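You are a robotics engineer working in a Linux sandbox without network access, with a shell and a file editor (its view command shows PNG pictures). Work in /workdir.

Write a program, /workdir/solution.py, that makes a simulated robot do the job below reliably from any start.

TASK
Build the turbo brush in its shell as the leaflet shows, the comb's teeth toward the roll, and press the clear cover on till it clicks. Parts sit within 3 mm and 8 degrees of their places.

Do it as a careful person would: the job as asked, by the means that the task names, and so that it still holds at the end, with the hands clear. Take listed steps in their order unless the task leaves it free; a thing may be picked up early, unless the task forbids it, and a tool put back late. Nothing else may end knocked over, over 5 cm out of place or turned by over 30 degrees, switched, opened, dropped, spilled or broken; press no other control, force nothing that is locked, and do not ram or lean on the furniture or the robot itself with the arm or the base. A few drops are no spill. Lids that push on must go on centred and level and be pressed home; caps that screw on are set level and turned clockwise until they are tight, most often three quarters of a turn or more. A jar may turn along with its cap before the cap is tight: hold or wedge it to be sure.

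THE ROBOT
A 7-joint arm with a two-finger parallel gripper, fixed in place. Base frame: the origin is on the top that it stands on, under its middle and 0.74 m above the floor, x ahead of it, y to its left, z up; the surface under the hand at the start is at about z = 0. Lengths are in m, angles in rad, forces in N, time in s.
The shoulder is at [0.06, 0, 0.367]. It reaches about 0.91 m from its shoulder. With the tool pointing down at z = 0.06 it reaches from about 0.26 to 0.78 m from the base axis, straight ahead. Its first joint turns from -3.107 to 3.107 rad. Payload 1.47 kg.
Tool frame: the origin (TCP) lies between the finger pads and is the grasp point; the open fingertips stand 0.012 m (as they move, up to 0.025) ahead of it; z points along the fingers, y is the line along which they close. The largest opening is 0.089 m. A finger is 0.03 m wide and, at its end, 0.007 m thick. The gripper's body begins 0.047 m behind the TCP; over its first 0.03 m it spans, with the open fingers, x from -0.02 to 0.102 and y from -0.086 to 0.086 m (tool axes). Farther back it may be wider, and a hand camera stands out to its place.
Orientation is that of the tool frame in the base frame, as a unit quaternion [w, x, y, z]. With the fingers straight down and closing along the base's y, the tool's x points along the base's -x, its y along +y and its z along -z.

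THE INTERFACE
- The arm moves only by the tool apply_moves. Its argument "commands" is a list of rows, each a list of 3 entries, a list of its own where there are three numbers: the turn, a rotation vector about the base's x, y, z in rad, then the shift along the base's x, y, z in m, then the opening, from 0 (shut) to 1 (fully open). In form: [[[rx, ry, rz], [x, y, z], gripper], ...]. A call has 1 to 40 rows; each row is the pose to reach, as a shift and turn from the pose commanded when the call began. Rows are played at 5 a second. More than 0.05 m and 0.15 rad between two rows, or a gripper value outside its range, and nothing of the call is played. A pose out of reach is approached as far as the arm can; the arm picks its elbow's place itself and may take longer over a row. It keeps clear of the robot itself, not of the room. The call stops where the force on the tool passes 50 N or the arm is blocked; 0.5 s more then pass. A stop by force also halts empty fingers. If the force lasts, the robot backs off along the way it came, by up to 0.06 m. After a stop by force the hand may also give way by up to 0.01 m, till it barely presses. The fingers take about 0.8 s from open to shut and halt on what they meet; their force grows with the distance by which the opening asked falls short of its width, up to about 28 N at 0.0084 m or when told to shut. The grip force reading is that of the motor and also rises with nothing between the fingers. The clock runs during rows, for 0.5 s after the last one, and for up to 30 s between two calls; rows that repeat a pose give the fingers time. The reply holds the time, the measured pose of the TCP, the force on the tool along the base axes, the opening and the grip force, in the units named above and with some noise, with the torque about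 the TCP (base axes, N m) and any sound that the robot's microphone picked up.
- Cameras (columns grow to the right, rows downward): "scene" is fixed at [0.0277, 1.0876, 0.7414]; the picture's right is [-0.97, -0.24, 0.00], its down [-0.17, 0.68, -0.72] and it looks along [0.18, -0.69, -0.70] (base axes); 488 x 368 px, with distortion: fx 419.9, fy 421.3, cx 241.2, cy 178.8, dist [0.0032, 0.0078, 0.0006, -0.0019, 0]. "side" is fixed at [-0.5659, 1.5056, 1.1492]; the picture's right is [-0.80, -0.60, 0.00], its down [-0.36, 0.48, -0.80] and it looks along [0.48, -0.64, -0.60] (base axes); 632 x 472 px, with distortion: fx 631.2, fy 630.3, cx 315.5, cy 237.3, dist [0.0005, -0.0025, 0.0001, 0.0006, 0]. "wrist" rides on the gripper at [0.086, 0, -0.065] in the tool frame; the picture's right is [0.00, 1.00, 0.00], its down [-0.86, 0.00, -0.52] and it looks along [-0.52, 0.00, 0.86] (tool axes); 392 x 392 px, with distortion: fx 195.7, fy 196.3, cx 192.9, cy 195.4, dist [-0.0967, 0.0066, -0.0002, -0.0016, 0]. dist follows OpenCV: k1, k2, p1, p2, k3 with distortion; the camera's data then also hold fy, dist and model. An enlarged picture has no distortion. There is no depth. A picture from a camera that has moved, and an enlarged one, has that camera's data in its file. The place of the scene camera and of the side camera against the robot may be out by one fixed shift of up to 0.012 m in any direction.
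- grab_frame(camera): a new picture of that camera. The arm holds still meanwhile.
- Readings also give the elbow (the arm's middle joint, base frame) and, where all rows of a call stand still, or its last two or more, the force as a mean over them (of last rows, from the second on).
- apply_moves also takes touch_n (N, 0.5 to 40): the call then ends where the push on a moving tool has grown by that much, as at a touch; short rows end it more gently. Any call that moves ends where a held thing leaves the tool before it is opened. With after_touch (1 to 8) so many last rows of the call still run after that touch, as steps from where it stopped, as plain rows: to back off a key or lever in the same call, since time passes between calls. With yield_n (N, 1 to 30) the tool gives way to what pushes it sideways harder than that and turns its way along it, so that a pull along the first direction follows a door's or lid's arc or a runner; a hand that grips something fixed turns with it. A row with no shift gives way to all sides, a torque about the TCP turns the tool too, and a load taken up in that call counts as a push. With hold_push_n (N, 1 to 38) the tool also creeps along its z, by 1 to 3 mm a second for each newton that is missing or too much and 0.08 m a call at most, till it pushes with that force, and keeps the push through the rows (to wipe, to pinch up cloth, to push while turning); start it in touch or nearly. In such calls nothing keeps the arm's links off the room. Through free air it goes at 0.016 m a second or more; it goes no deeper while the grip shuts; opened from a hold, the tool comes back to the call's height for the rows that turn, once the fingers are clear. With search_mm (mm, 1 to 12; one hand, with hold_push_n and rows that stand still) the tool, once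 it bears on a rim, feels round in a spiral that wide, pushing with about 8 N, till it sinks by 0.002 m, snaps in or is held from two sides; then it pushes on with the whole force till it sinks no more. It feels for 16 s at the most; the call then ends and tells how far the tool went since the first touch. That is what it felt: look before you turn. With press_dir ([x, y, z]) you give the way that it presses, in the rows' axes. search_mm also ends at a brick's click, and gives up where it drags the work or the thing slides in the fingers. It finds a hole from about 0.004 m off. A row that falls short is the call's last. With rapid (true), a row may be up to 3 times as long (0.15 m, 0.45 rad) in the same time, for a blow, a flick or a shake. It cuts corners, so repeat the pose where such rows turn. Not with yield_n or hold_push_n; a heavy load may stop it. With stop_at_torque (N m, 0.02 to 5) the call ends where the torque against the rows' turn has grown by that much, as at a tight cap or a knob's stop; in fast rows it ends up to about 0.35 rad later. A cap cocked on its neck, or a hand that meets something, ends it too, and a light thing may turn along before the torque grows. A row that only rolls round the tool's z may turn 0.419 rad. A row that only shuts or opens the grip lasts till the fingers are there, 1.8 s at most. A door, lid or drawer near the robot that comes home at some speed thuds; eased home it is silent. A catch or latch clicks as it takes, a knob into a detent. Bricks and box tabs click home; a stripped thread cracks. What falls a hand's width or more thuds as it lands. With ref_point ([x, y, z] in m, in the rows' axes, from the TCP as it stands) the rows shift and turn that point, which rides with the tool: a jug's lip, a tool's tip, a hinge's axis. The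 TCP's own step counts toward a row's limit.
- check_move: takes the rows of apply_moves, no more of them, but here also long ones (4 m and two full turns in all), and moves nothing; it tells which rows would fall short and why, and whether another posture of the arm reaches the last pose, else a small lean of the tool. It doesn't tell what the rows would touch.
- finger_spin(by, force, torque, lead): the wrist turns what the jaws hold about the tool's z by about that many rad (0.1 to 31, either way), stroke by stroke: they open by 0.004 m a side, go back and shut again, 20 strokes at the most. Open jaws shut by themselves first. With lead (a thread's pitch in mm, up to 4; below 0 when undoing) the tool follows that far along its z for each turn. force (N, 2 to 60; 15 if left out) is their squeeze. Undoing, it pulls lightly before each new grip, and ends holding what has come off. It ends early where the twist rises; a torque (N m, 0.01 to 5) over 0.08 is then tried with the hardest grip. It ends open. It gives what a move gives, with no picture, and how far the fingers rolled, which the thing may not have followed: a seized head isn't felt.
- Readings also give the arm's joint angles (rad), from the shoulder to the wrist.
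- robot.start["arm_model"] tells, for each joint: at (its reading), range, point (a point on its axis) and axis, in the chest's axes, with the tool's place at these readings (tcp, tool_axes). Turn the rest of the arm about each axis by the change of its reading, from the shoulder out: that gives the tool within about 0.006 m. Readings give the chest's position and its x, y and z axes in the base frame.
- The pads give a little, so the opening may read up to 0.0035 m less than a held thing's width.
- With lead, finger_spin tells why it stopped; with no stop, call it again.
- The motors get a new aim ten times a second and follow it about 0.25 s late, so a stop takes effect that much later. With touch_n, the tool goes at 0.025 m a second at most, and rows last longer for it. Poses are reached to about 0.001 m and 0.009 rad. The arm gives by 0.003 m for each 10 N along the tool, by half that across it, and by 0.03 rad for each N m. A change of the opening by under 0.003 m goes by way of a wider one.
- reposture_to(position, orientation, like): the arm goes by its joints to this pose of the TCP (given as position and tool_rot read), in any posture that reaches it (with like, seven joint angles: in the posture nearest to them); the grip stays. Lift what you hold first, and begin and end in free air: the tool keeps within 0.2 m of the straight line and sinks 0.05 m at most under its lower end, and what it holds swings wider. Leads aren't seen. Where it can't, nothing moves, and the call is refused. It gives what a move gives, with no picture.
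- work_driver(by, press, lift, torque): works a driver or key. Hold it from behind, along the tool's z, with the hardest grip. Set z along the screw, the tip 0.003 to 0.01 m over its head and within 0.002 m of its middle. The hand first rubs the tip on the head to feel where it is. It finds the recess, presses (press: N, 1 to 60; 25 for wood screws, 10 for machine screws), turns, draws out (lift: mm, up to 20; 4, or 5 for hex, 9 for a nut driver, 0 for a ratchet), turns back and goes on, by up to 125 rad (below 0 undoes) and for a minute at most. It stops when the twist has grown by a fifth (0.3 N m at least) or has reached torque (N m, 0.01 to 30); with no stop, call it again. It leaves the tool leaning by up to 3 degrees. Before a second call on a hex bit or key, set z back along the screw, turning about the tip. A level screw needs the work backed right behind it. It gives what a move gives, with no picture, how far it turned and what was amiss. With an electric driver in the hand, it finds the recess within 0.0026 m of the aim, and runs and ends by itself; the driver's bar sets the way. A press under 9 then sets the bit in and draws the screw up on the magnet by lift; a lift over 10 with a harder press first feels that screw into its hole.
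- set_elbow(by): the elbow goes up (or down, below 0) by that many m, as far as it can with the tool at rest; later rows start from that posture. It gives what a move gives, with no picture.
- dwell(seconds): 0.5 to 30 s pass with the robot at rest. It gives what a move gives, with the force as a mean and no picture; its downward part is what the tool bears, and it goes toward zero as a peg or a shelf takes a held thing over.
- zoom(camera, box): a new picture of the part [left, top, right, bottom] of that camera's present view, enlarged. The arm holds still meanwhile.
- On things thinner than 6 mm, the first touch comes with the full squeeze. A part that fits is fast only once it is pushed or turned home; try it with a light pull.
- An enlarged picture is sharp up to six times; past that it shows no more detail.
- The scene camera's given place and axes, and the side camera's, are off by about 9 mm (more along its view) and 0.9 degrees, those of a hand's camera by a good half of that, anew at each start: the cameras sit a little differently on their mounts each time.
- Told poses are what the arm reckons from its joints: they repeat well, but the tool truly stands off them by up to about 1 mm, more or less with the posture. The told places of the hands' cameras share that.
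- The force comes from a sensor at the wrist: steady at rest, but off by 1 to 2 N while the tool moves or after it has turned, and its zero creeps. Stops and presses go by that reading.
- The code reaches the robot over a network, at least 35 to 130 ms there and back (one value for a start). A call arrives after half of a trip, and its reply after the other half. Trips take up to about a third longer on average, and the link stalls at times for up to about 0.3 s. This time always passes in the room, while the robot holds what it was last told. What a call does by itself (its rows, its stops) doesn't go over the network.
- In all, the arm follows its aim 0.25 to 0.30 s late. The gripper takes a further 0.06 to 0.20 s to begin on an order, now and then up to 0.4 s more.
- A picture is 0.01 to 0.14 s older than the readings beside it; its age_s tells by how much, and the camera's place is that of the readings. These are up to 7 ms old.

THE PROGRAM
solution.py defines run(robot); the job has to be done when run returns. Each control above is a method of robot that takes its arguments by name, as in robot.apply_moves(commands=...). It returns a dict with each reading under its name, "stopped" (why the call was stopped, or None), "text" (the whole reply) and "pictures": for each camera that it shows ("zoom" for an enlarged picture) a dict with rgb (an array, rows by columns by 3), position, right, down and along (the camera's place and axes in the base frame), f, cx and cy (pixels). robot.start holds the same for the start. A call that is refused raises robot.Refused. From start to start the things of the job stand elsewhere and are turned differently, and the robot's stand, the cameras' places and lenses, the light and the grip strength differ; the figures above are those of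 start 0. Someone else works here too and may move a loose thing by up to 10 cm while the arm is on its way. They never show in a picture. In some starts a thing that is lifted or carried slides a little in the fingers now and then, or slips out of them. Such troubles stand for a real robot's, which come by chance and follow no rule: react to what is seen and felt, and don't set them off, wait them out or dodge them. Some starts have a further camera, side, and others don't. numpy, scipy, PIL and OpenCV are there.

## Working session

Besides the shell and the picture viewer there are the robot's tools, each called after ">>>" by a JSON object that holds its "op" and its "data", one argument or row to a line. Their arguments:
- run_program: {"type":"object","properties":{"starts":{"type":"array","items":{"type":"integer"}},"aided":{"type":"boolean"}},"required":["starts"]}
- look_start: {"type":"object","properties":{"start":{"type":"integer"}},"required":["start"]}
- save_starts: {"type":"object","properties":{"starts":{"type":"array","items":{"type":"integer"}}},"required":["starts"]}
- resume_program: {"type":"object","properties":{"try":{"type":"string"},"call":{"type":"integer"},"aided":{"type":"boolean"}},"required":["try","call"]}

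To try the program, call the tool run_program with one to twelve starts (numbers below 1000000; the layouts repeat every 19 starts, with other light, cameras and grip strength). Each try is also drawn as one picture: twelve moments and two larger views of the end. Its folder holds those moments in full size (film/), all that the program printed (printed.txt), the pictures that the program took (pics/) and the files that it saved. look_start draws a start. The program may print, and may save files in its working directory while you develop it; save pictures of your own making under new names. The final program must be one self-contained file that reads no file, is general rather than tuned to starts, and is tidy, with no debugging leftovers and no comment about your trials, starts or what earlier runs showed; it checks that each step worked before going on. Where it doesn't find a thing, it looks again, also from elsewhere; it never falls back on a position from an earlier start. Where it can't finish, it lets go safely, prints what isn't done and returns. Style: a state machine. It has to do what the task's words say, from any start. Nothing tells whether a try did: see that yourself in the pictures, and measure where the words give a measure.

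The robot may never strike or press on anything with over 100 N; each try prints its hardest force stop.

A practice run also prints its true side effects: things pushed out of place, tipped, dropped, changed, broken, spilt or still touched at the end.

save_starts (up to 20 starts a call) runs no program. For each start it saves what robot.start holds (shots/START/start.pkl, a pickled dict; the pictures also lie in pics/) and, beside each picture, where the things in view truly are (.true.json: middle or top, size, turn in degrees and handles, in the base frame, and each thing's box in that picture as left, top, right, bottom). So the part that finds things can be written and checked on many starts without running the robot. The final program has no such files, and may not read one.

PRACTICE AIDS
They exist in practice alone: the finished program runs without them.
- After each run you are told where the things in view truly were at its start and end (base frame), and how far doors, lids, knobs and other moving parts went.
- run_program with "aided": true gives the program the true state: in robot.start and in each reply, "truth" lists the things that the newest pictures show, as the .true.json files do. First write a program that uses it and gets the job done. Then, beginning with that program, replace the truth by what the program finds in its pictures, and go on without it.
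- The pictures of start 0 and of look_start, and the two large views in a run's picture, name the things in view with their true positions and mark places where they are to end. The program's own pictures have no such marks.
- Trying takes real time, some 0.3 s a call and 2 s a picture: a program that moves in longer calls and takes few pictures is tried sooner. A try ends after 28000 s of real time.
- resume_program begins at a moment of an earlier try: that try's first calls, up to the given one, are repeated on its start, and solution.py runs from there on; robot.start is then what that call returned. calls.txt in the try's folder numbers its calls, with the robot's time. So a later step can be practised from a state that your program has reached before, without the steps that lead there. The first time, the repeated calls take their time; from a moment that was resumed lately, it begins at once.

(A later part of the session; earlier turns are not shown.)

```bash
cd /workdir/dev; cat src/40_arm.py src/50_plan.py
```

```text
# ---------------------------------------------------------------------------------------------
# The arm
# ---------------------------------------------------------------------------------------------

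FULL_GAP = 89.0
POINTING_DOWN = turn('y', 180)


class Setback(Exception):
    """A step did not go as planned."""


class Arm:
    """Kinematics, moves and pictures."""

    def __init__(self, robot):
        self.robot = robot
        model, chest = robot.start['arm_model'], np.array(robot.start['chest position'])
        self.rest, self.axes = np.array(model['at']), unit(np.array(model['axis']))
        self.low, self.high = np.array(model['range']).T
        self.pivots = 1000 * (np.array(model['point']) + chest)
        self.rest_tool = shift(*1000 * (np.array(model['tcp']) + chest))
        self.rest_tool[:3, :3] = Rotation.from_matrix(np.array(model['tool_axes']).T).as_matrix()
        self.reading = robot.dwell(seconds=1.0)
        self.lens = robot.grab_frame(camera='wrist')['pictures']['wrist']
        self.mount = inverse(self.tool) @ told_camera(self.lens)
        self.optics = Optics()
        self.aim, self.opening, self.heard = self.tool, FULL_GAP, ''

    @property
    def tool(self):
        w, x, y, z = self.reading['tool_rot']
        pose = shift(*1000 * np.array(self.reading['position']))
        pose[:3, :3] = Rotation.from_quat([x, y, z, w]).as_matrix()
        return pose

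    @property
    def joints(self):
        return np.array(self.reading['joint angles'])

    @property
    def gap(self):
        return 1000 * self.reading['finger_gap']

    def forward(self, joints):
        """The tool's pose, and a point and the direction of each joint's axis."""
        turns = Rotation.from_rotvec(self.axes * (joints - self.rest)[:, None]).as_matrix()
        links = np.tile(np.eye(4), (7, 1, 1))
        links[:, :3, :3], links[:, :3, 3] = turns, self.pivots - np.einsum('nij,nj->ni', turns, self.pivots)
        links = np.array(list(itertools.accumulate(links, np.matmul)))
        pivots = np.einsum('nij,nj->ni', links[:, :3, :3], self.pivots) + links[:, :3, 3]
        return links[-1] @ self.rest_tool, pivots, np.einsum('nij,nj->ni', links[:, :3, :3], self.axes)

    def forearm(self, joints):
        """Points along the middle of the forearm."""
        return np.linspace(*self.forward(joints)[1][[3, 5]], 6)

    def slack(self, joints):
        """How far the joints are from their limits, in rad."""
        return min((joints - self.low).min(), (self.high - joints).min())

    def solve(self, pose, seed=None):
        """Joint angles that reach the pose with room to spare, or None."""
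        wrist = carry(pose, (0, 0, -270)) - self.pivots[1]
        if np.linalg.norm(wrist) > 725:
            return None
        if seed is not None:
            return self._converge(pose, seed, seed[2])
        bearing = np.arctan2(wrist[1], wrist[0])
        side, found = np.copysign(1, (turn('z', -np.degrees(bearing)) @ pose)[1, 2]), []
        for shoulder, roll, pitch in (0.3, 0, 0.9), (0.3, 1.3, 0.9), (1.0, -1.3, -1.0), (0.3, 2.6, 0.9):
            guess = np.array([bearing, shoulder, 0, 2.0, side * roll, pitch, 0])
            spin = self.forward(guess)[0][:3, :3].T @ pose[:3, :3]
            guess[6] = np.arctan2(spin[1, 0] - spin[0, 1], spin[0, 0] + spin[1, 1])
            joints = self._converge(pose, guess, 0.0, wrap=True)
            if joints is not None and abs(joints[2]) < 0.5 and joints[1] < 1.7:
                found.append(joints)
                if abs(joints[6]) < 2.8 or abs(joints[4]) < 0.8:
                    break
        return max(found, key=self.slack, default=None)

    def _converge(self, pose, joints, swivel, wrap=False):
        joints, last = joints.copy(), np.inf
        for count in range(40):
            tool, pivots, axes = self.forward(joints)
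            miss = np.r_[pose[:3, 3] - tool[:3, 3], 300 * Rotation.from_matrix(pose[:3, :3] @ tool[:3, :3].T).as_rotvec()]
            size = np.linalg.norm(miss)
            if size < 0.5:
                return joints
            if count > 6 and size > 0.97 * last:
                return None
            last = size
            rates = np.vstack([np.cross(axes, tool[:3, 3] - pivots).T, 300 * axes.T, [0, 0, 6, 0, 0, 0, 0]])
            step = np.linalg.solve(rates.T @ rates + (2 + size) * np.eye(7), rates.T @ np.r_[miss, 6 * (swivel - joints[2])])
            joints += step * min(1, 0.5 / np.abs(step).max())
            if wrap and count < 6:
                joints[6] = (joints[6] + np.pi) % (2 * np.pi) - np.pi
            joints = np.clip(joints, self.low + 0.04, self.high - 0.04)
        return None

    def _note(self, reading):
        self.reading = reading
        self.heard += ' '.join(line for line in reading['text'].splitlines() if line.startswith('heard'))

    def swing(self, pose, joints):
        """A long move by the joints, through free air."""
        x, y, z, w = Rotation.from_matrix(pose[:3, :3]).as_quat().tolist()
        try:
            self._note(self.robot.reposture_to(position=(pose[:3, 3] / 1000).tolist(), orientation=[w, x, y, z], like=joints.tolist()))
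        except self.robot.Refused as refusal:
            raise Setback(f'the arm cannot get there ({refusal})') from None
        self.aim = pose
        if self.reading['stopped'] or np.linalg.norm(self.tool[:3, 3] - pose[:3, 3]) > 5:
            self.aim = self.tool
            raise Setback('the arm was stopped on its way')

    def rows(self, poses, pace):
        """Rows that lead along straight lines through the poses, at pace mm a row."""
        rows, last = [], self.aim
        for pose in poses:
            step = untwist(inverse(last) @ pose)
            count = int(np.ceil(max(np.linalg.norm(step[:3]) / pace, np.linalg.norm(step[3:]) / min(0.12, pace / 60), 1e-3)))
            for part in np.arange(1, count + 1) / count:
                between = last @ twist(part * step)
                spin = Rotation.from_matrix(between[:3, :3] @ self.aim[:3, :3].T).as_rotvec()
                rows.append([spin.tolist(), ((between[:3, 3] - self.aim[:3, 3]) / 1000).tolist(), self.opening / FULL_GAP])
            last = pose
        return rows

    def move(self, *poses, pace=20.0, **guards):
        """Moves along straight lines; tells whether something stopped the move."""
        rows = self.rows(poses, pace)
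        while len(rows) > 39:
            pace *= 1.3
            rows = self.rows(poses, pace)
        self._note(self.robot.apply_moves(commands=rows + rows[-1:], **guards))
        stopped = bool(self.reading['stopped'])
        self.aim = poses[-1].copy()
        if stopped or guards.get('hold_push_n') or np.linalg.norm(self.tool[:3, 3] - self.aim[:3, 3]) > 4:
            self.aim[:3, 3] = self.tool[:3, 3]
        if np.linalg.norm(untwist(inverse(self.aim) @ self.tool)[3:]) > 0.02:
            self.aim = self.tool
        return stopped

    def glide(self, pose, pace=10.0, force=5.0, short=3.0):
        """A straight move that should meet nothing, and may end only so many mm short."""
        self.move(pose, pace=pace, touch_n=force)
        if np.linalg.norm(self.tool[:3, 3] - pose[:3, 3]) > short:
            raise Setback(f'the hand fell short ({self.reading["stopped"] or "out of reach"})')

    def push(self, force, **search):
        """Presses straight down with that force."""
        self.move(*[self.aim] * 10, hold_push_n=force, press_dir=[0, 0, -1], **search)

    def set_gap(self, opening):
        self.opening = float(np.clip(opening, 0, FULL_GAP))
        self._note(self.robot.apply_moves(commands=[[[0, 0, 0], [0, 0, 0], self.opening / FULL_GAP]] * 2))

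    def wait(self):
        self._note(self.robot.dwell(seconds=0.5))

    def pixels(self, points):
        """Where the hand camera's plain picture shows the points."""
        local = carry(inverse(self.tool @ self.mount @ self.optics.error), points)
        flat = np.clip(local[:, :2] / np.maximum(local[:, 2:], 1), -1.3, 1.3)
        square = (flat ** 2).sum(1, keepdims=True)
        flat = flat * (1 + self.lens['dist'][0] * square + self.lens['dist'][1] * square ** 2)
        return flat * [self.lens['f'], self.lens['fy']] + [self.lens['cx'], self.lens['cy']]

    def _zoom(self, middle, side):
        size = self.lens['rgb'].shape[0]
        side = int(np.clip(side, size / 6, size))
        left, top = (int(corner) for corner in np.clip(np.array(middle) - side / 2, 0, size - side))
        return self.robot.zoom(camera='wrist', box=[left, top, left + side, top + side])['pictures']['zoom']

    def _view(self, picture):
        hand = Body(hand_model(round(self.gap)), np.eye(4), held=True)
        return View(picture, self.optics, told_camera(picture) @ inverse(self.mount), hand)

    def picture_of(self, points, margin=1.1):
        """An enlarged picture of the hand camera that just holds the points."""
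        self.wait()
        pixels = np.clip(self.pixels(points), 0, self.lens['rgb'].shape[0])
        return self._view(self._zoom((pixels.min(0) + pixels.max(0)) / 2, margin * np.ptp(pixels, axis=0).max()))

    def panorama(self):
        """All that the hand camera sees beyond the fingers, in more detail than one picture holds."""
        self.wait()
        size = self.lens['rgb'].shape[0]
        return self._view(stitch([self._zoom((u * size, v * size), 0.358 * size) for v in (0.179, 0.472) for u in (0.179, 0.5, 0.821)]))


# ---------------------------------------------------------------------------------------------
# The parts, and the ways to grip and move them
# ---------------------------------------------------------------------------------------------

CARRY_HEIGHT = 85.0
STEEPEST_LEAN = 64.0

Grip = collections.namedtuple('Grip', 'pose width cost')
Grip.__doc__ = "The tool's pose in a part's frame, the part's width there, and how poor a hold that is."
Stance = collections.namedtuple('Stance', 'cost place tool opening empty loaded')
Stance.__doc__ = "How the hand stands at a part: both poses, the opening, and the ways in with an empty and a loaded hand."
Way = collections.namedtuple('Way', 'hover joints near')
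Way.__doc__ = "The tool's pose and the joint angles at carrying height, and the pose from which the last stretch begins."
Move = collections.namedtuple('Move', 'cost grip pick site')


def grips(point, closing, width, depth, leans=range(-50, 51, 10), cost=0.0):
    """Grips that close along a part's axis on a point of it, best with the fingertips depth beyond it."""
    base = shift(*point) @ turn('z', 90 * (closing == 'x'))
    return [Grip(base @ turn('y', 180 + lean) @ turn('z', flip) @ shift(aside, 0, deep - finger_reach(width)), width,
                 cost + (aside / 13) ** 2 + 1.5 * abs(1 - deep / depth))
            for lean, flip, aside, deep in itertools.product(leans, (0, 180), (0, 6, -6, 11, -11, 13.5, -13.5), (2.5, 4, 5, 7, 10))
            if deep < 1.5 * depth]


def on_table(model, pose):
    """The pose, moved so that the model touches the table with its middle over the origin."""
    x, y, _ = carry(pose, model.centre)
    return shift(-x, -y, -carry(pose, model.corners)[:, 2].min()) @ pose


class Part:
    """A part of the brush and, once it has been seen, its body.

    seat is its pose in the shell's frame; it is let go as much as release above it. rests are the
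    ways in which it may lie about; the first few, as many as steady, will do to put it down."""

    def __init__(self, name, model, seat, rests, steady, holds, release=0.0):
        self.name, self.model, self.seat, self.rests, self.release = name, model, seat, rests, release
        self.stable = [on_table(model, rest) for rest in rests[:steady]]
        self.grips = holds
        self.body, self.seated = None, False


def make_parts():
    """The parts in the leaflet's order."""
    def tilts(*angles):
        return [turn('y', angle) for angle in angles]

    around = range(-180, 180, 15)
    block = [grip for closing, width, cost in (('x', 8, 0.0), ('y', 16, 0.3)) for height in (21.5, 17, 10, 4)
             for grip in grips((0, 0, height), closing, width, 5, around, cost)]
    block_rests = tilts(0, 90) + [turn('x', 90), turn('x', 180)]
    return [
        Part('first bearing block', BLOCK, shift(-67.3, -46, 13), block_rests, 3, block),
        Part('second bearing block', BLOCK, shift(67.3, -46, 13), block_rests, 3, block),
        Part('comb', COMB, shift(0, -69, 13), [np.eye(4), turn('x', 90), turn('x', -80)], 0,
             [grip for x in (0, -18, 18, -32, 32) for grip in grips((x, 0, 26.7), 'y', 3, 4, cost=abs(x) / 25)]),
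        Part('brush roll', ROLL, shift(0, -46, 28), tilts(0), 1,
             [grip for x in (0, -25, 30) for grip in grips((x, 0, 0), 'y', 32, 7, cost=abs(x) / 25)], release=7.5),
        Part('gear', GEAR, shift(-56.25, -16, 35.7), tilts(0, 30, 56, 90), 1,
             grips((0, 0, 14), 'x', 8, 5, [0]) + grips((0, 0, 0), 'y', 37.6, 7, cost=1.0)),
        Part('turbine', TURBINE, shift(-16.35, 11, 35.7), tilts(0, -17, 60, -60), 1, grips((16.3, 0, 0), 'y', 42.9, 7)),
        Part('hose neck', NECK, shift(0, 72.6, 35.5) @ turn('z', 90), tilts(2.8, 90, -90), 1,
             grips((0, 0, 0), 'y', 35, 7) + grips((0, 0, 13), 'x', 66, 5, [0], cost=1.5)),
        Part('cover', COVER, shift(0, -14, 21), tilts(0), 1,
             grips((0, -4, 52), 'x', 13.6, 5) + grips((0, -3.4, 52), 'y', 41, 5, cost=1.0))]


def is_clear(points, bodies, margin):
    return all(body.distance(points).min() > margin for body in bodies)


def hand_points(tool, gap):
    hand = hand_model(round(gap))
    return carry(tool, np.vstack([hand.corners, thinned(hand.cloud, 300)]))


def lean_cost(cosines):
    """What it costs to lean the tool so far from straight down."""
    leans = np.degrees(np.arccos(np.clip(cosines, -1, 1)))
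    return np.where(leans < STEEPEST_LEAN, (leans / 40) ** 2, np.inf)


class Site:
    """A pose of a part among the other things, where the hand may take it or leave it."""

    def __init__(self, arm, part, pose, small, large):
        self.arm, self.part, self.pose, self.small, self.large = arm, part, pose, small, large
        middle = carry(pose, part.model.centre)
        self.beside = [body for body in small if body.distance(middle[None])[0] < part.model.radius + 30]
        cloud = np.vstack([carry(body.pose, body.model.cloud) for body in small])
        away = np.linalg.norm(cloud - middle, axis=1) - part.model.radius
        self.cloud = np.vstack([cloud[away < 30], cloud[(away >= 30) & (away < 200)][::7]])
        self.own = thinned(part.model.cloud, 1000)
        self.places = pose @ part.model.alike
        self.downs = -self.places[:, 2, :3]
        self.least_costs = lean_cost((np.array([grip.pose[:3, 2] for grip in part.grips]) @ self.downs.T).max(1))
        self.stances, self.out_of_reach = {}, set()

    def clearance(self, tool, gap):
        """How near the hand comes to the table and the small things, up to 5 mm."""
        hand = hand_model(round(gap))
        corners = carry(tool, hand.corners)
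        least = min([5.0, corners[:, 2].min()] + [body.distance(corners[hand.corners[:, 2] > 0]).min() for body in self.beside])
        if least < 0:
            return least
        near = carry(inverse(tool), self.cloud[self.cloud @ tool[:3, 2] < tool[:3, 3] @ tool[:3, 2] + finger_reach(gap) + 5])
        back = np.maximum(-near[:, 2], 0)
        near = near[(np.abs(near[:, 1]) < gap / 2 + 20 + back) & (np.abs(near[:, 0]) < np.where(back < 40, 21, 110))]
        return hand.distance(near).min(initial=least)

    def stance(self, grip, margin=0.4):
        """The best stance for this grip that clears everything by the margin, or None."""
        key = grip.pose.tobytes(), margin
        if key not in self.stances:
            costs, best = lean_cost(self.downs @ grip.pose[:3, 2]), None
            for index in np.argsort(costs):
                bound = best.cost - 0.05 if best else np.inf
                if costs[index] < bound:
                    best = self._try(grip, self.places[index], costs[index], bound, margin) or best
            self.stances[key] = best
        return self.stances[key]

    def _try(self, grip, place, cost, bound, margin):
        tool = place @ grip.pose
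        posture = (np.round(tool[:3, :3], 2) + 0).tobytes(), (np.round(tool[:3, 3] / 20) + 0).tobytes()
        if posture in self.out_of_reach:
            return None
        shut = self.clearance(tool, grip.width)
        if shut < margin or hand_model(round(grip.width + 2)).distance(carry(inverse(grip.pose), self.own)).min() < margin - 0.4:
            return None
        rooms = {play: min(shut, self.clearance(tool, grip.width + 2 * play)) for play in (5.5, 3.5, 2)}
        play = max(rooms, key=lambda play: min(play, 1.5 * rooms[play]) + play / 100)
        opening = grip.width + 2 * play
        room = min(rooms[play], *(self.clearance(shift(z=up) @ tool, grip.width) for up in (6, 14)),
                   self.clearance(tool @ shift(z=-12), opening))
        cost += 0.5 * max(0, 3 - room) + 0.1 * (5.5 - play)
        if room < margin or cost >= bound or not is_clear(hand_points(tool, opening), self.large, 5):
            return None
        joints = self.arm.solve(tool)
        if joints is None or not is_clear(self.arm.forearm(joints), self.large, 45):
            self.out_of_reach.add(posture)
            return None
        empty = self._way(tool @ shift(z=-30), joints, opening, np.empty((0, 3)))
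        loaded = empty and self._way(shift(z=25) @ tool, joints, grip.width, carry(inverse(grip.pose), thinned(self.own, 150)))
        if not loaded:
            return None
        cost += 2 * max(0, 0.35 - min(self.arm.slack(angles) for angles in (joints, empty.joints, loaded.joints)))
        return Stance(cost, place, tool, opening, empty, loaded) if cost < bound else None

    def _way(self, near, joints, gap, load):
        """A free way from carrying height to a pose near the part: straight down, or else along the fingers."""
        points = np.vstack([hand_points(np.eye(4), gap), load])
        rise = max(CARRY_HEIGHT - carry(near, points)[:, 2].min(), 15)
        for back in np.array([0, 0, 1.0]), near[:3, 2] / near[2, 2]:
            poses = [shift(*part * rise * back) @ near for part in (0, 0.2, 0.5, 1)]
            if all(is_clear(carry(pose, points), self.large, 5) and self.clearance(pose, gap) > 0.4
                   and (not len(load) or pose is poses[0] or is_clear(carry(pose, load), self.beside, 1)) for pose in poses):
                there = self.arm.solve(poses[-1], joints)
                if there is not None:
                    return Way(poses[-1], there, near)
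        return None


def best_move(start, end, bound=np.inf, shunned=()):
    """A cheap way under bound to take a part from one site to another in one grip, or None."""
    part, best = start.part, None
    least = np.array([grip.cost for grip in part.grips]) + start.least_costs + end.least_costs
    for index in np.argsort(least):
        grip = part.grips[index]
        if least[index] >= bound:
            break
        pick = start.stance(grip)
        if pick and least[index] + pick.cost - start.least_costs[index] < bound and not any(
                np.abs(untwist(inverse(tool) @ pick.tool) / (12, 12, 2, 0.1, 0.1, 0.1)).max() < 1 for tool in shunned):
            place = end.stance(grip)
            if place and grip.cost + pick.cost + place.cost < bound:
                best = Move(grip.cost + pick.cost + place.cost, grip, pick, end)
                bound = 0.9 * best.cost - 0.1
    return best


def next_move(start, goal, stops, shunned):
    """The move straight to the goal, or else to a stop on the table from which a better grip gets there.

    If two moves won't do, it is a move that leaves the part in the open and as upright as can be."""
    best = best_move(start, goal, shunned=shunned)
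    if best and best.cost < 7:
        return best
    bound, firsts = best.cost - 1 if best else np.inf, []
    for stop in stops:
        first = best_move(start, stop, bound, shunned)
        second = first and best_move(stop, goal, bound - first.cost)
        if second:
            best, bound = first, 0.8 * (first.cost + second.cost)
        firsts += [first] * bool(first)
    return best or min(firsts, key=lambda move: move.cost - 10 * move.site.pose[2, 2], default=None)
```

```bash
cd /workdir/dev; cat src/60_scene.py src/70_job.py
```

```text
# ---------------------------------------------------------------------------------------------
# The table: what stands on it, where to look from, and how to get there
# ---------------------------------------------------------------------------------------------

TRAVEL_HEIGHT = 70.0
SIGHT = 20.0  # the hand camera sees past the fingers at this angle to them
CONVINCING = 0.45


class Scene:
    def __init__(self, arm):
        self.arm, self.parts = arm, make_parts()
        self.large = [Body(STAND, np.eye(4))]
        self.shell, self.boards, self.panoramas = None, [], []

    def small(self, but=None):
        """The bodies that lie on the table."""
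        bodies = [self.shell, *self.boards] + [part.body for part in self.parts if part is not but]
        return [body for body in bodies if body and not body.held]

    def others(self, but=None):
        return self.small(but) + self.large[:1]

    def site(self, part, pose):
        return Site(self.arm, part, pose, self.small(part), self.large)

    def seat(self, part):
        return self.shell.pose @ part.seat

    def outline_of_hand(self):
        """Points of the hand and of what it holds, in the tool frame."""
        loads = [part.body.corners for part in self.parts if part.body and part.body.held]
        return np.vstack([hand_points(np.eye(4), self.arm.gap), *loads])

    def travel(self, pose, joints):
        """Swings the arm to the pose, high over the table and wide of the large things."""
        ends = [self.arm.joints, joints]
        for share in (0, 0.25, 0.5, 1):
            tucked = [angles + share * ([angles[0], -0.2, 0, 2.0, angles[4], 1.0 * np.sign(angles[5]), angles[6]] - angles)
                      for angles in ends]
            stages = [ends[0], *tucked[:2 * bool(share)], ends[1]]
            if self._is_free(np.vstack([self._steps(*leg) for leg in zip(stages, stages[1:])])):
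                stops = [stop for leg in zip(stages, stages[1:]) for stop in self._stops(*leg)]
                for stop in stops[:-1]:
                    self.arm.swing(self.arm.forward(stop)[0], stop)
                self.arm.swing(pose, joints)
                return
        raise Setback('there is no free way for the arm')

    @staticmethod
    def _steps(start, end):
        return np.linspace(start, end, int(np.abs(end - start).max() / 0.06) + 3)

    def _is_free(self, path):
        outline = self.outline_of_hand()
        points = np.array([carry(self.arm.forward(joints)[0], outline) for joints in path])
        forearm = np.array([self.arm.forearm(joints) for joints in path])
        heights = points[..., 2].min(1) - TRAVEL_HEIGHT
        rooms = [body.distance(cloud.reshape(-1, 3)).reshape(len(path), -1).min(1) - margin
                 for body in self.large for cloud, margin in ((points, 20), (forearm, 60))]
        return all(room.min() > min(0, room[0] - 1, room[-1] - 1) for room in [heights, *rooms])

    def _stops(self, start, end):
        """Cuts a swing into pieces that stay near their straight lines, as the robot demands."""
        track = np.array([self.arm.forward(joints)[0][:3, 3] for joints in self._steps(start, end)])
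        bulge = np.linalg.norm(track - np.linspace(track[0], track[-1], len(track)), axis=1).max()
        if bulge < 140 and track[:, 2].min() > track[[0, -1], 2].min() - 30:
            return [end]
        return self._stops(start, (start + end) / 2) + self._stops((start + end) / 2, end)

    def view_pose(self, target, distance, yaw, slant):
        """The tool's pose from which the camera looks at the target, slant degrees off straight down."""
        pose = turn('z', yaw) @ turn('y', SIGHT - slant) @ POINTING_DOWN
        pose[:3, 3] = target - carry(pose, self.arm.mount[:3, 3] + carry(turn('y', -SIGHT), (0, 0, distance)))
        return pose

    def look_at(self, target, distance, used, slant=25, yaws=range(0, 360, 30)):
        """Takes the camera to where it sees the target, if it can from another side than those used, and notes that side."""
        options = []
        for yaw, steeper, farther in itertools.product(yaws, (0, 17), (0, 70)):
            pose = self.view_pose(target, distance + farther, yaw, slant + steeper)
            eye, hand = carry(pose, self.arm.mount[:3, 3]), hand_points(pose, self.arm.gap)
            sameness = sum(max(0, 100 - abs((yaw - other + 180) % 360 - 180)) for other in used)
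            if hand[:, 2].min() > CARRY_HEIGHT and is_clear(hand, self.large, 25) and is_clear(np.linspace(eye, target, 30), self.large, 0):
                options.append((sameness / 15 + steeper / 10 + farther / 40, yaw, pose))
        reachable = []
        for cost, yaw, pose in sorted(options, key=lambda option: option[0]):
            joints = self.arm.solve(pose) if len(reachable) < 8 else None
            if joints is not None and is_clear(self.arm.forearm(joints), self.large, 60):
                effort = 0.4 * np.abs(joints - self.arm.joints).max() + 5 * max(0, 0.3 - self.arm.slack(joints))
                reachable.append((cost + effort, yaw, pose, joints))
        for _, yaw, pose, joints in sorted(reachable, key=lambda option: option[0]):
            with contextlib.suppress(Setback):
                self.travel(pose, joints)
                used.append(yaw)
                return True
        return False

    def pictures_of(self, points, distances):
        """Pictures of the points, from a new side at each of the distances."""
        views, used = [], []
        for distance in distances:
            if self.look_at((points.min(0) + points.max(0)) / 2, distance, used):
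                views.append(self.arm.picture_of(points))
        return views

    def find_large_things(self):
        """The leaflet leans behind the shell, before the wall."""
        guesses = [Body(LEAFLET, self.shell.pose @ shift(x, y)) for x in range(-80, 81, 4) for y in range(304, 337, 4)]
        leaflet = max(guesses, key=lambda guess: edge_support(guess, self.panoramas))
        refine([leaflet], self.panoramas, reach=8, doubt=[ON_LEVEL])
        self.large[1:] = [leaflet, Body(WALL, self.shell.pose)]

    def find_small_things(self):
        """Searches the panoramas for the parts that aren't in place yet, and for the boards that they come on."""
        loose = [part for part in self.parts if not part.seated]
        self.boards = []
        for part in loose:
            part.body = None
        for part in sorted(loose, key=lambda part: ['green', 'orange', 'red', 'purple', 'grey', 'brass'].index(part.model.main_colour)):
            hiding = self.large[:2] + [other.body for other in self.parts if other.body]
            body, score = search(part.model, part.rests, self.panoramas, self.shell.middle, 520, hiding + [self.shell], hiding)
            part.body = body if score > 0.25 else None
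        for model in COMB_BOARD, AXLE_BOARD:
            known = self.large[:2] + self.small()
            body, score = search(model, [np.eye(4)], self.panoramas, self.shell.middle, 520, known, known, level=True)
            self.boards += [body] * (score > 0.35)

    def stops(self, part, as_held=None):
        """Sites for the part on a spot of bare table that the arm reaches well: at rest, or else just as it is held."""
        spots = carry(self.shell.pose, box(range(-400, 401, 10), range(-260, 221, 10), [0]))
        bare, seen = np.zeros(len(spots)), np.full(len(spots), 0.2)
        for view in self.panoramas:
            visible = view.sees(spots, self.large[:1])
            bare += visible * sample(view.colours['table'], view.project(spots[None])[0])[0] / 255
            seen += visible
        was_taken = KDTree(np.vstack([spots[bare / seen < 0.35], self.shell.middle])).query(spots)[0]
        room = np.min([was_taken] + [body.distance(spots + (0, 0, 5)) for body in self.small(part) + self.large[1:]], axis=0)
        room -= 0.8 * part.model.radius
        awkward = np.abs(np.linalg.norm(spots[:, :2] - self.arm.pivots[1, :2], axis=1) - 530)
        best = np.argmax(np.minimum(room, 70) / 20 - 10 * (room < 10) - (awkward / 130) ** 2)
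        outward = np.degrees(np.arctan2(*(spots[best] - self.arm.pivots[1])[1::-1]))
        rests = part.stable if as_held is None else part.stable + [on_table(part.model, as_held)]
        return [self.site(part, shift(*spots[best]) @ turn('z', outward + yaw) @ rest) for rest in rests for yaw in (45, 135, 225, 315)]


# ---------------------------------------------------------------------------------------------
# The job
# ---------------------------------------------------------------------------------------------

State = enum.Enum('State', 'FIND_SHELL CALIBRATE SURVEY LOOK PLAN PICK CARRY SET_DOWN PRESS LET_GO REVIEW RECOVER PARK DONE')
MOST_SETBACKS = 24
MOST_PICKS = 8


class Job:
    """The state machine. Each state is a method that gives the next state, or raises a Setback."""

    def __init__(self, robot):
        self.arm = Arm(robot)
        self.scene = Scene(self.arm)
        self.cover = self.scene.parts[-1]
        self.overview, self.sides_used = [], []
        self.move = self.stance = None
        self.to_seat = self.reviewed = self.clicked = False
        self.setbacks, self.tries, self.picks, self.shunned = 0, 0, collections.Counter(), []

    @property
    def part(self):
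        """The part whose turn it is."""
        return next((part for part in self.scene.parts if not part.seated), None)

    def run(self):
        state = State.FIND_SHELL
        while state is not State.DONE:
            try:
                state = getattr(self, state.name.lower())()
            except Setback as setback:
                print(f'{state.name}: {setback}')
                self.setbacks += 1
                state = State.RECOVER if self.setbacks < MOST_SETBACKS + 8 else State.DONE
        missing = [part.name for part in self.scene.parts if not part.seated]
        print('Not in place: ' + ', '.join(missing) if missing else 'The brush is built and its cover is on.')

    def find_shell(self):
        arm, scene = self.arm, self.scene
        ahead = np.degrees(np.arctan2(arm.tool[1, 3], arm.tool[0, 3]))
        arm.move(shift(z=max(0, 370 - arm.tool[2, 3])) @ arm.tool)
        for bearing in sorted(range(-80, 81, 40), key=lambda bearing: abs(bearing - ahead)):
            target = carry(turn('z', bearing), (450, 0, 0))
            if scene.look_at(target, 480, [], slant=20, yaws=(bearing - 25, bearing + 25)):
                self.overview = [arm.panorama()]
                arm.optics.table = table_colour(self.overview)
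                shell, _ = search(SHELL_ON_BOARD, [np.eye(4)], self.overview, target, 450, scene.large, scene.large[:1], level=True)
                if shell and settle(Body(shell.model, shell.pose), self.overview, scene.large, reach=8) > 0.53:
                    scene.shell = shell
                    scene.large[1:] = [Body(LEAFLET, shell.pose @ shift(x, 315)) for x in (-60, 60)] + [Body(WALL, shell.pose)]
                    return State.CALIBRATE
        raise Setback('the shell is not to be seen')

    def calibrate(self):
        """Fits the shell's place and the hand camera's true place together, in pictures from all round."""
        scene, shell = self.scene, self.scene.shell
        views = scene.pictures_of(shell.corners, (330, 230, 330, 230, 230))
        for reach in (20, 8, 3):
            refine([shell], views + self.overview, scene.large[:1], reach, [(8, 8, 0.02, 0.02, 0.02, 2)], (4, 4, 10, 1, 1, 1))
        if len(views) < 3 or edge_support(shell, views) < 0.5:
            scene.shell, self.arm.optics.error = None, np.eye(4)
            raise Setback('the pictures of the shell do not agree')
        return State.SURVEY

    def survey(self):
        scene = self.scene
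        scene.panoramas, across = [], 20 + 100 * np.sin(len(self.sides_used) / 2)
        for x in (-240, -80, 80, 240):
            used = self.sides_used[-1:] + self.sides_used[-4:-3]
            if scene.look_at(carry(scene.shell.pose, (x, across, 0)), 450, used, slant=10):
                scene.panoramas.append(self.arm.panorama())
            self.sides_used += used[-1:]
        if len(scene.panoramas) < 2:
            raise Setback('the table cannot be seen')
        self.arm.optics.table = table_colour(scene.panoramas)
        if len(scene.large) > 3:
            scene.find_large_things()
        scene.find_small_things()
        return State.LOOK

    def look(self):
        """Finds the part's exact pose in close pictures from two sides."""
        scene, part = self.scene, self.part
        if part is self.cover and not self.reviewed:
            return State.REVIEW
        if not part.body:
            raise Setback(f'the {part.name} is not to be seen')
        around = part.body.middle + box(*[(-12, 12)] * 3)
        views = scene.pictures_of(np.vstack([part.body.corners, around, 2 * around - part.body.middle]), (220, 220))
        expected, part.body = part.body, None
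        others = scene.others()
        found = [(expected, settle(expected, views, others))] if views else []
        if views and (part.model is COMB or found[0][1] < 0.6):
            found.append(search(part.model, part.rests, views, expected.middle, 50, others, []))
        body, score = max(found, key=lambda pair: pair[1], default=(None, 0))
        if score < CONVINCING:
            raise Setback(f'the {part.name} is not where it was')
        part.body = body
        beside = [other for other in scene.site(part, body.pose).beside if other is not scene.shell]
        refine(beside, views, [body, scene.shell], 2.5, [(1, 1, 0.3, 0.2, 0.2, 1)] * len(beside))
        if not self.is_in_place(part) or part is self.cover and not self.clicked:
            return State.PLAN
        return self.finish_part()

    def is_in_place(self, part):
        distance, angle = part.model.apart(part.body.pose, self.scene.seat(part))
        return distance < 2.0 and angle < 5

    def finish_part(self):
        self.part.seated, self.shunned = True, []
        return State.LOOK if self.part else State.PARK

    def plan(self):
        scene, part = self.scene, self.part
        self.picks[part.name] += 1
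        if self.picks[part.name] > MOST_PICKS:
            return State.PARK
        start, goal = scene.site(part, part.body.pose), scene.site(part, shift(z=part.release) @ scene.seat(part))
        stops = scene.stops(part)
        self.move = next_move(start, goal, stops, self.shunned) or next_move(start, goal, stops, [])
        if not self.move:
            part.body = None
            raise Setback(f'there is no way to grip the {part.name}')
        self.to_seat, self.tries = self.move.site is goal, 0
        return State.PICK

    def pick(self):
        arm, scene, part, stance = self.arm, self.scene, self.part, self.move.pick
        body, others = part.body, scene.others(part)
        self.shunned.append(stance.tool)
        grip = inverse(body.pose) @ stance.tool
        arm.set_gap(stance.opening)
        scene.travel(stance.empty.hover, stance.empty.joints)
        arm.glide(stance.empty.near)
        view = arm.picture_of(body.corners, 1.5)
        refine([body], [view], others, 1.5, [(0.5, 0.5, 0.5, 0.7, 0.7, 0.7)])
        if likeness(body, [view], others) < 0.35:
            part.body = None
            self.shunned.pop()
            raise Setback(f'the {part.name} has moved')
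        target = arm.tool @ inverse(view.tool) @ body.pose @ grip
        arm.glide(target, pace=5, short=1.8)
        arm.set_gap(0)
        if not -2.2 < arm.gap - self.move.grip.width < 1.5:
            arm.set_gap(max(stance.opening, arm.gap + 4))
            raise Setback(f'the fingers did not close on the {part.name} as they should')
        self.shunned.pop()
        across, _, along = carry(inverse(arm.tool), target[:3, 3])
        part.body = Body(part.model, shift(across, 0, along) @ inverse(self.move.grip.pose), held=True)
        arm.glide(shift(z=25) @ target, pace=5, force=12)
        arm.glide(stance.loaded.hover, force=12)
        return State.CARRY

    def check_hold(self):
        if self.arm.gap < 1:
            raise Setback(f'the {self.part.name} has slipped out')

    def look_in_hand(self):
        """Finds how the part sits between the fingers now: it may have slid or turned along them."""
        arm, part, others = self.arm, self.part, self.scene.others()
        views = [arm.picture_of(carry(arm.tool, part.body.corners), 1.4)]
        self.check_hold()
        closing = np.abs(part.body.pose[1, :3]) > 0.7
        doubt = np.r_[np.where(closing, 0.3, 3), np.where(closing, 8, 1)]
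        pads, before = shift(z=finger_reach(arm.gap) - 5), part.body.pose
        score = settle(part.body, views, others, doubt)
        if score < 0.6:
            views.append(arm.picture_of(carry(arm.tool, part.body.corners), 2.5))
            score = likeness(part.body, views, others)
            for angle, slide in itertools.product((0, -15, 15, -35, 35), (0, 5)):
                trial = Body(part.model, shift(z=slide) @ pads @ turn('y', angle) @ inverse(pads) @ before, held=True)
                refine([trial], views, others, 8, [doubt])
                if likeness(trial, views, others) > score + 0.02:
                    part.body, score = trial, settle(trial, views, others, doubt)
        if score < 0.35 and self.to_seat:
            raise Setback(f'the {part.name} sits strangely in the fingers')
        return views[0]

    def stance_for_load(self):
        part = self.part
        grip = Grip(inverse(part.body.pose), self.move.grip.width, 0.0)
        stance = self.move.site.stance(grip) or self.move.site.stance(grip, -0.6)
        if not stance:
            raise Setback(f'the {part.name} cannot be set down there as it is held')
        return stance

    def carry(self):
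        self.look_in_hand()
        self.stance = self.stance_for_load()
        self.scene.travel(self.stance.loaded.hover, self.stance.loaded.joints)
        return State.SET_DOWN

    def set_down(self):
        arm, scene, part = self.arm, self.scene, self.part
        self.look_in_hand()
        place, arm.heard = self.stance.place, ''
        arm.glide(shift(z=22) @ place @ inverse(part.body.pose))
        view = self.look_in_hand()
        shell = Body(scene.shell.model, scene.shell.pose)
        if self.to_seat:
            refine([shell], [view], [part.body] + scene.small()[1:], 1.5, [(0.7, 0.7, 0.4, 0.1, 0.1, 0.2)])
        drift = arm.tool @ inverse(view.tool) @ shell.pose @ inverse(scene.shell.pose)
        goal = drift @ place @ inverse(part.body.pose)
        arm.move(shift(z=17) @ goal, pace=3)
        lag = shift(*(arm.aim - arm.tool)[:3, 3])
        bottom = shift(z=0 if self.to_seat and part.release else -2) @ lag @ goal
        arm.move(shift(z=14) @ lag @ goal, bottom, pace=2, touch_n=3)
        self.check_hold()
        if self.to_seat and arm.tool[2, 3] - goal[2, 3] > 2.5:
            self.feel_way_in(goal)
        return State.PRESS if part is self.cover and self.to_seat else State.LET_GO

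    def feel_way_in(self, goal):
        arm = self.arm
        arm.push(5, search_mm=3)
        self.check_hold()
        if arm.tool[2, 3] - goal[2, 3] > 2:
            raise Setback(f'the {self.part.name} does not go in')

    def press(self):
        self.arm.push(25)
        self.clicked = 'snap' in self.arm.heard
        return State.LET_GO

    def let_go(self):
        arm, scene, part, stance = self.arm, self.scene, self.part, self.stance
        correction = arm.tool @ inverse(stance.tool)
        arm.set_gap(stance.opening)
        part.body = Body(part.model, shift(z=-part.release * self.to_seat) @ stance.place)
        arm.move(correction @ stance.empty.near, pace=5)
        arm.move(stance.empty.hover)
        if not self.to_seat or part is self.cover:
            return State.LOOK
        views = [arm.picture_of(part.body.corners, 1.4)]
        refine([part.body], views, scene.others(part), 2.5, [(1, 1, 1, 3, 3, 3)])
        return self.finish_part() if self.is_in_place(part) and likeness(part.body, views, scene.others(part)) > CONVINCING else State.LOOK

    def review(self):
        """Makes sure that all the parts still sit in their places before the cover goes on."""
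        scene = self.scene
        views = scene.pictures_of(carry(scene.shell.pose, SHELL.corners), (230, 230, 230))
        for part in scene.parts[:-1]:
            refine([part.body], views, scene.others(part), 2.5, [(1, 1, 1, 3, 3, 3)])
            part.seated = self.is_in_place(part) and likeness(part.body, views, scene.others(part)) > 0.3
        self.reviewed = self.part is self.cover
        return State.LOOK

    def recover(self):
        """Backs off. A held part gets two more tries and is then put aside; a lost one is searched for."""
        arm, scene, part = self.arm, self.scene, self.part
        if not scene.shell:
            return State.FIND_SHELL if self.setbacks < 3 else State.PARK
        if part and part.body and part.body.held and arm.gap < 1:
            part.body = None
        holding = part and part.body and part.body.held
        self.back_off(along_fingers=not holding)
        if not holding:
            if not part or self.setbacks >= MOST_SETBACKS:
                return State.PARK
            return State.LOOK if part.body else State.SURVEY
        self.tries += 1
        if self.tries <= 2 and self.setbacks < MOST_SETBACKS:
            return State.CARRY
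        grip = Grip(inverse(part.body.pose), self.move.grip.width, 0.0)
        stops = [stop for stop in scene.stops(part, arm.tool @ part.body.pose) if stop.stance(grip, -0.6)]
        if stops and self.to_seat:
            self.move, self.to_seat = self.move._replace(site=stops[0]), False
            return State.CARRY
        arm.move(shift(z=-arm.tool[2, 3]) @ arm.tool, pace=5, touch_n=3)
        arm.set_gap(arm.gap + 10)
        part.body = None
        return State.RECOVER

    def back_off(self, along_fingers):
        arm = self.arm
        if along_fingers and carry(arm.tool, self.scene.outline_of_hand())[:, 2].min() < TRAVEL_HEIGHT:
            arm.move(arm.tool @ shift(z=-30), pace=5, touch_n=15)
        rise = CARRY_HEIGHT - carry(arm.tool, self.scene.outline_of_hand())[:, 2].min()
        if rise > 0:
            arm.move(shift(z=rise) @ arm.tool, pace=5, touch_n=15)

    def park(self):
        self.back_off(along_fingers=True)
        self.arm.move(self.arm.tool @ shift(z=-60), touch_n=15)
        return State.DONE


def run(robot):
    Job(robot).run()
```

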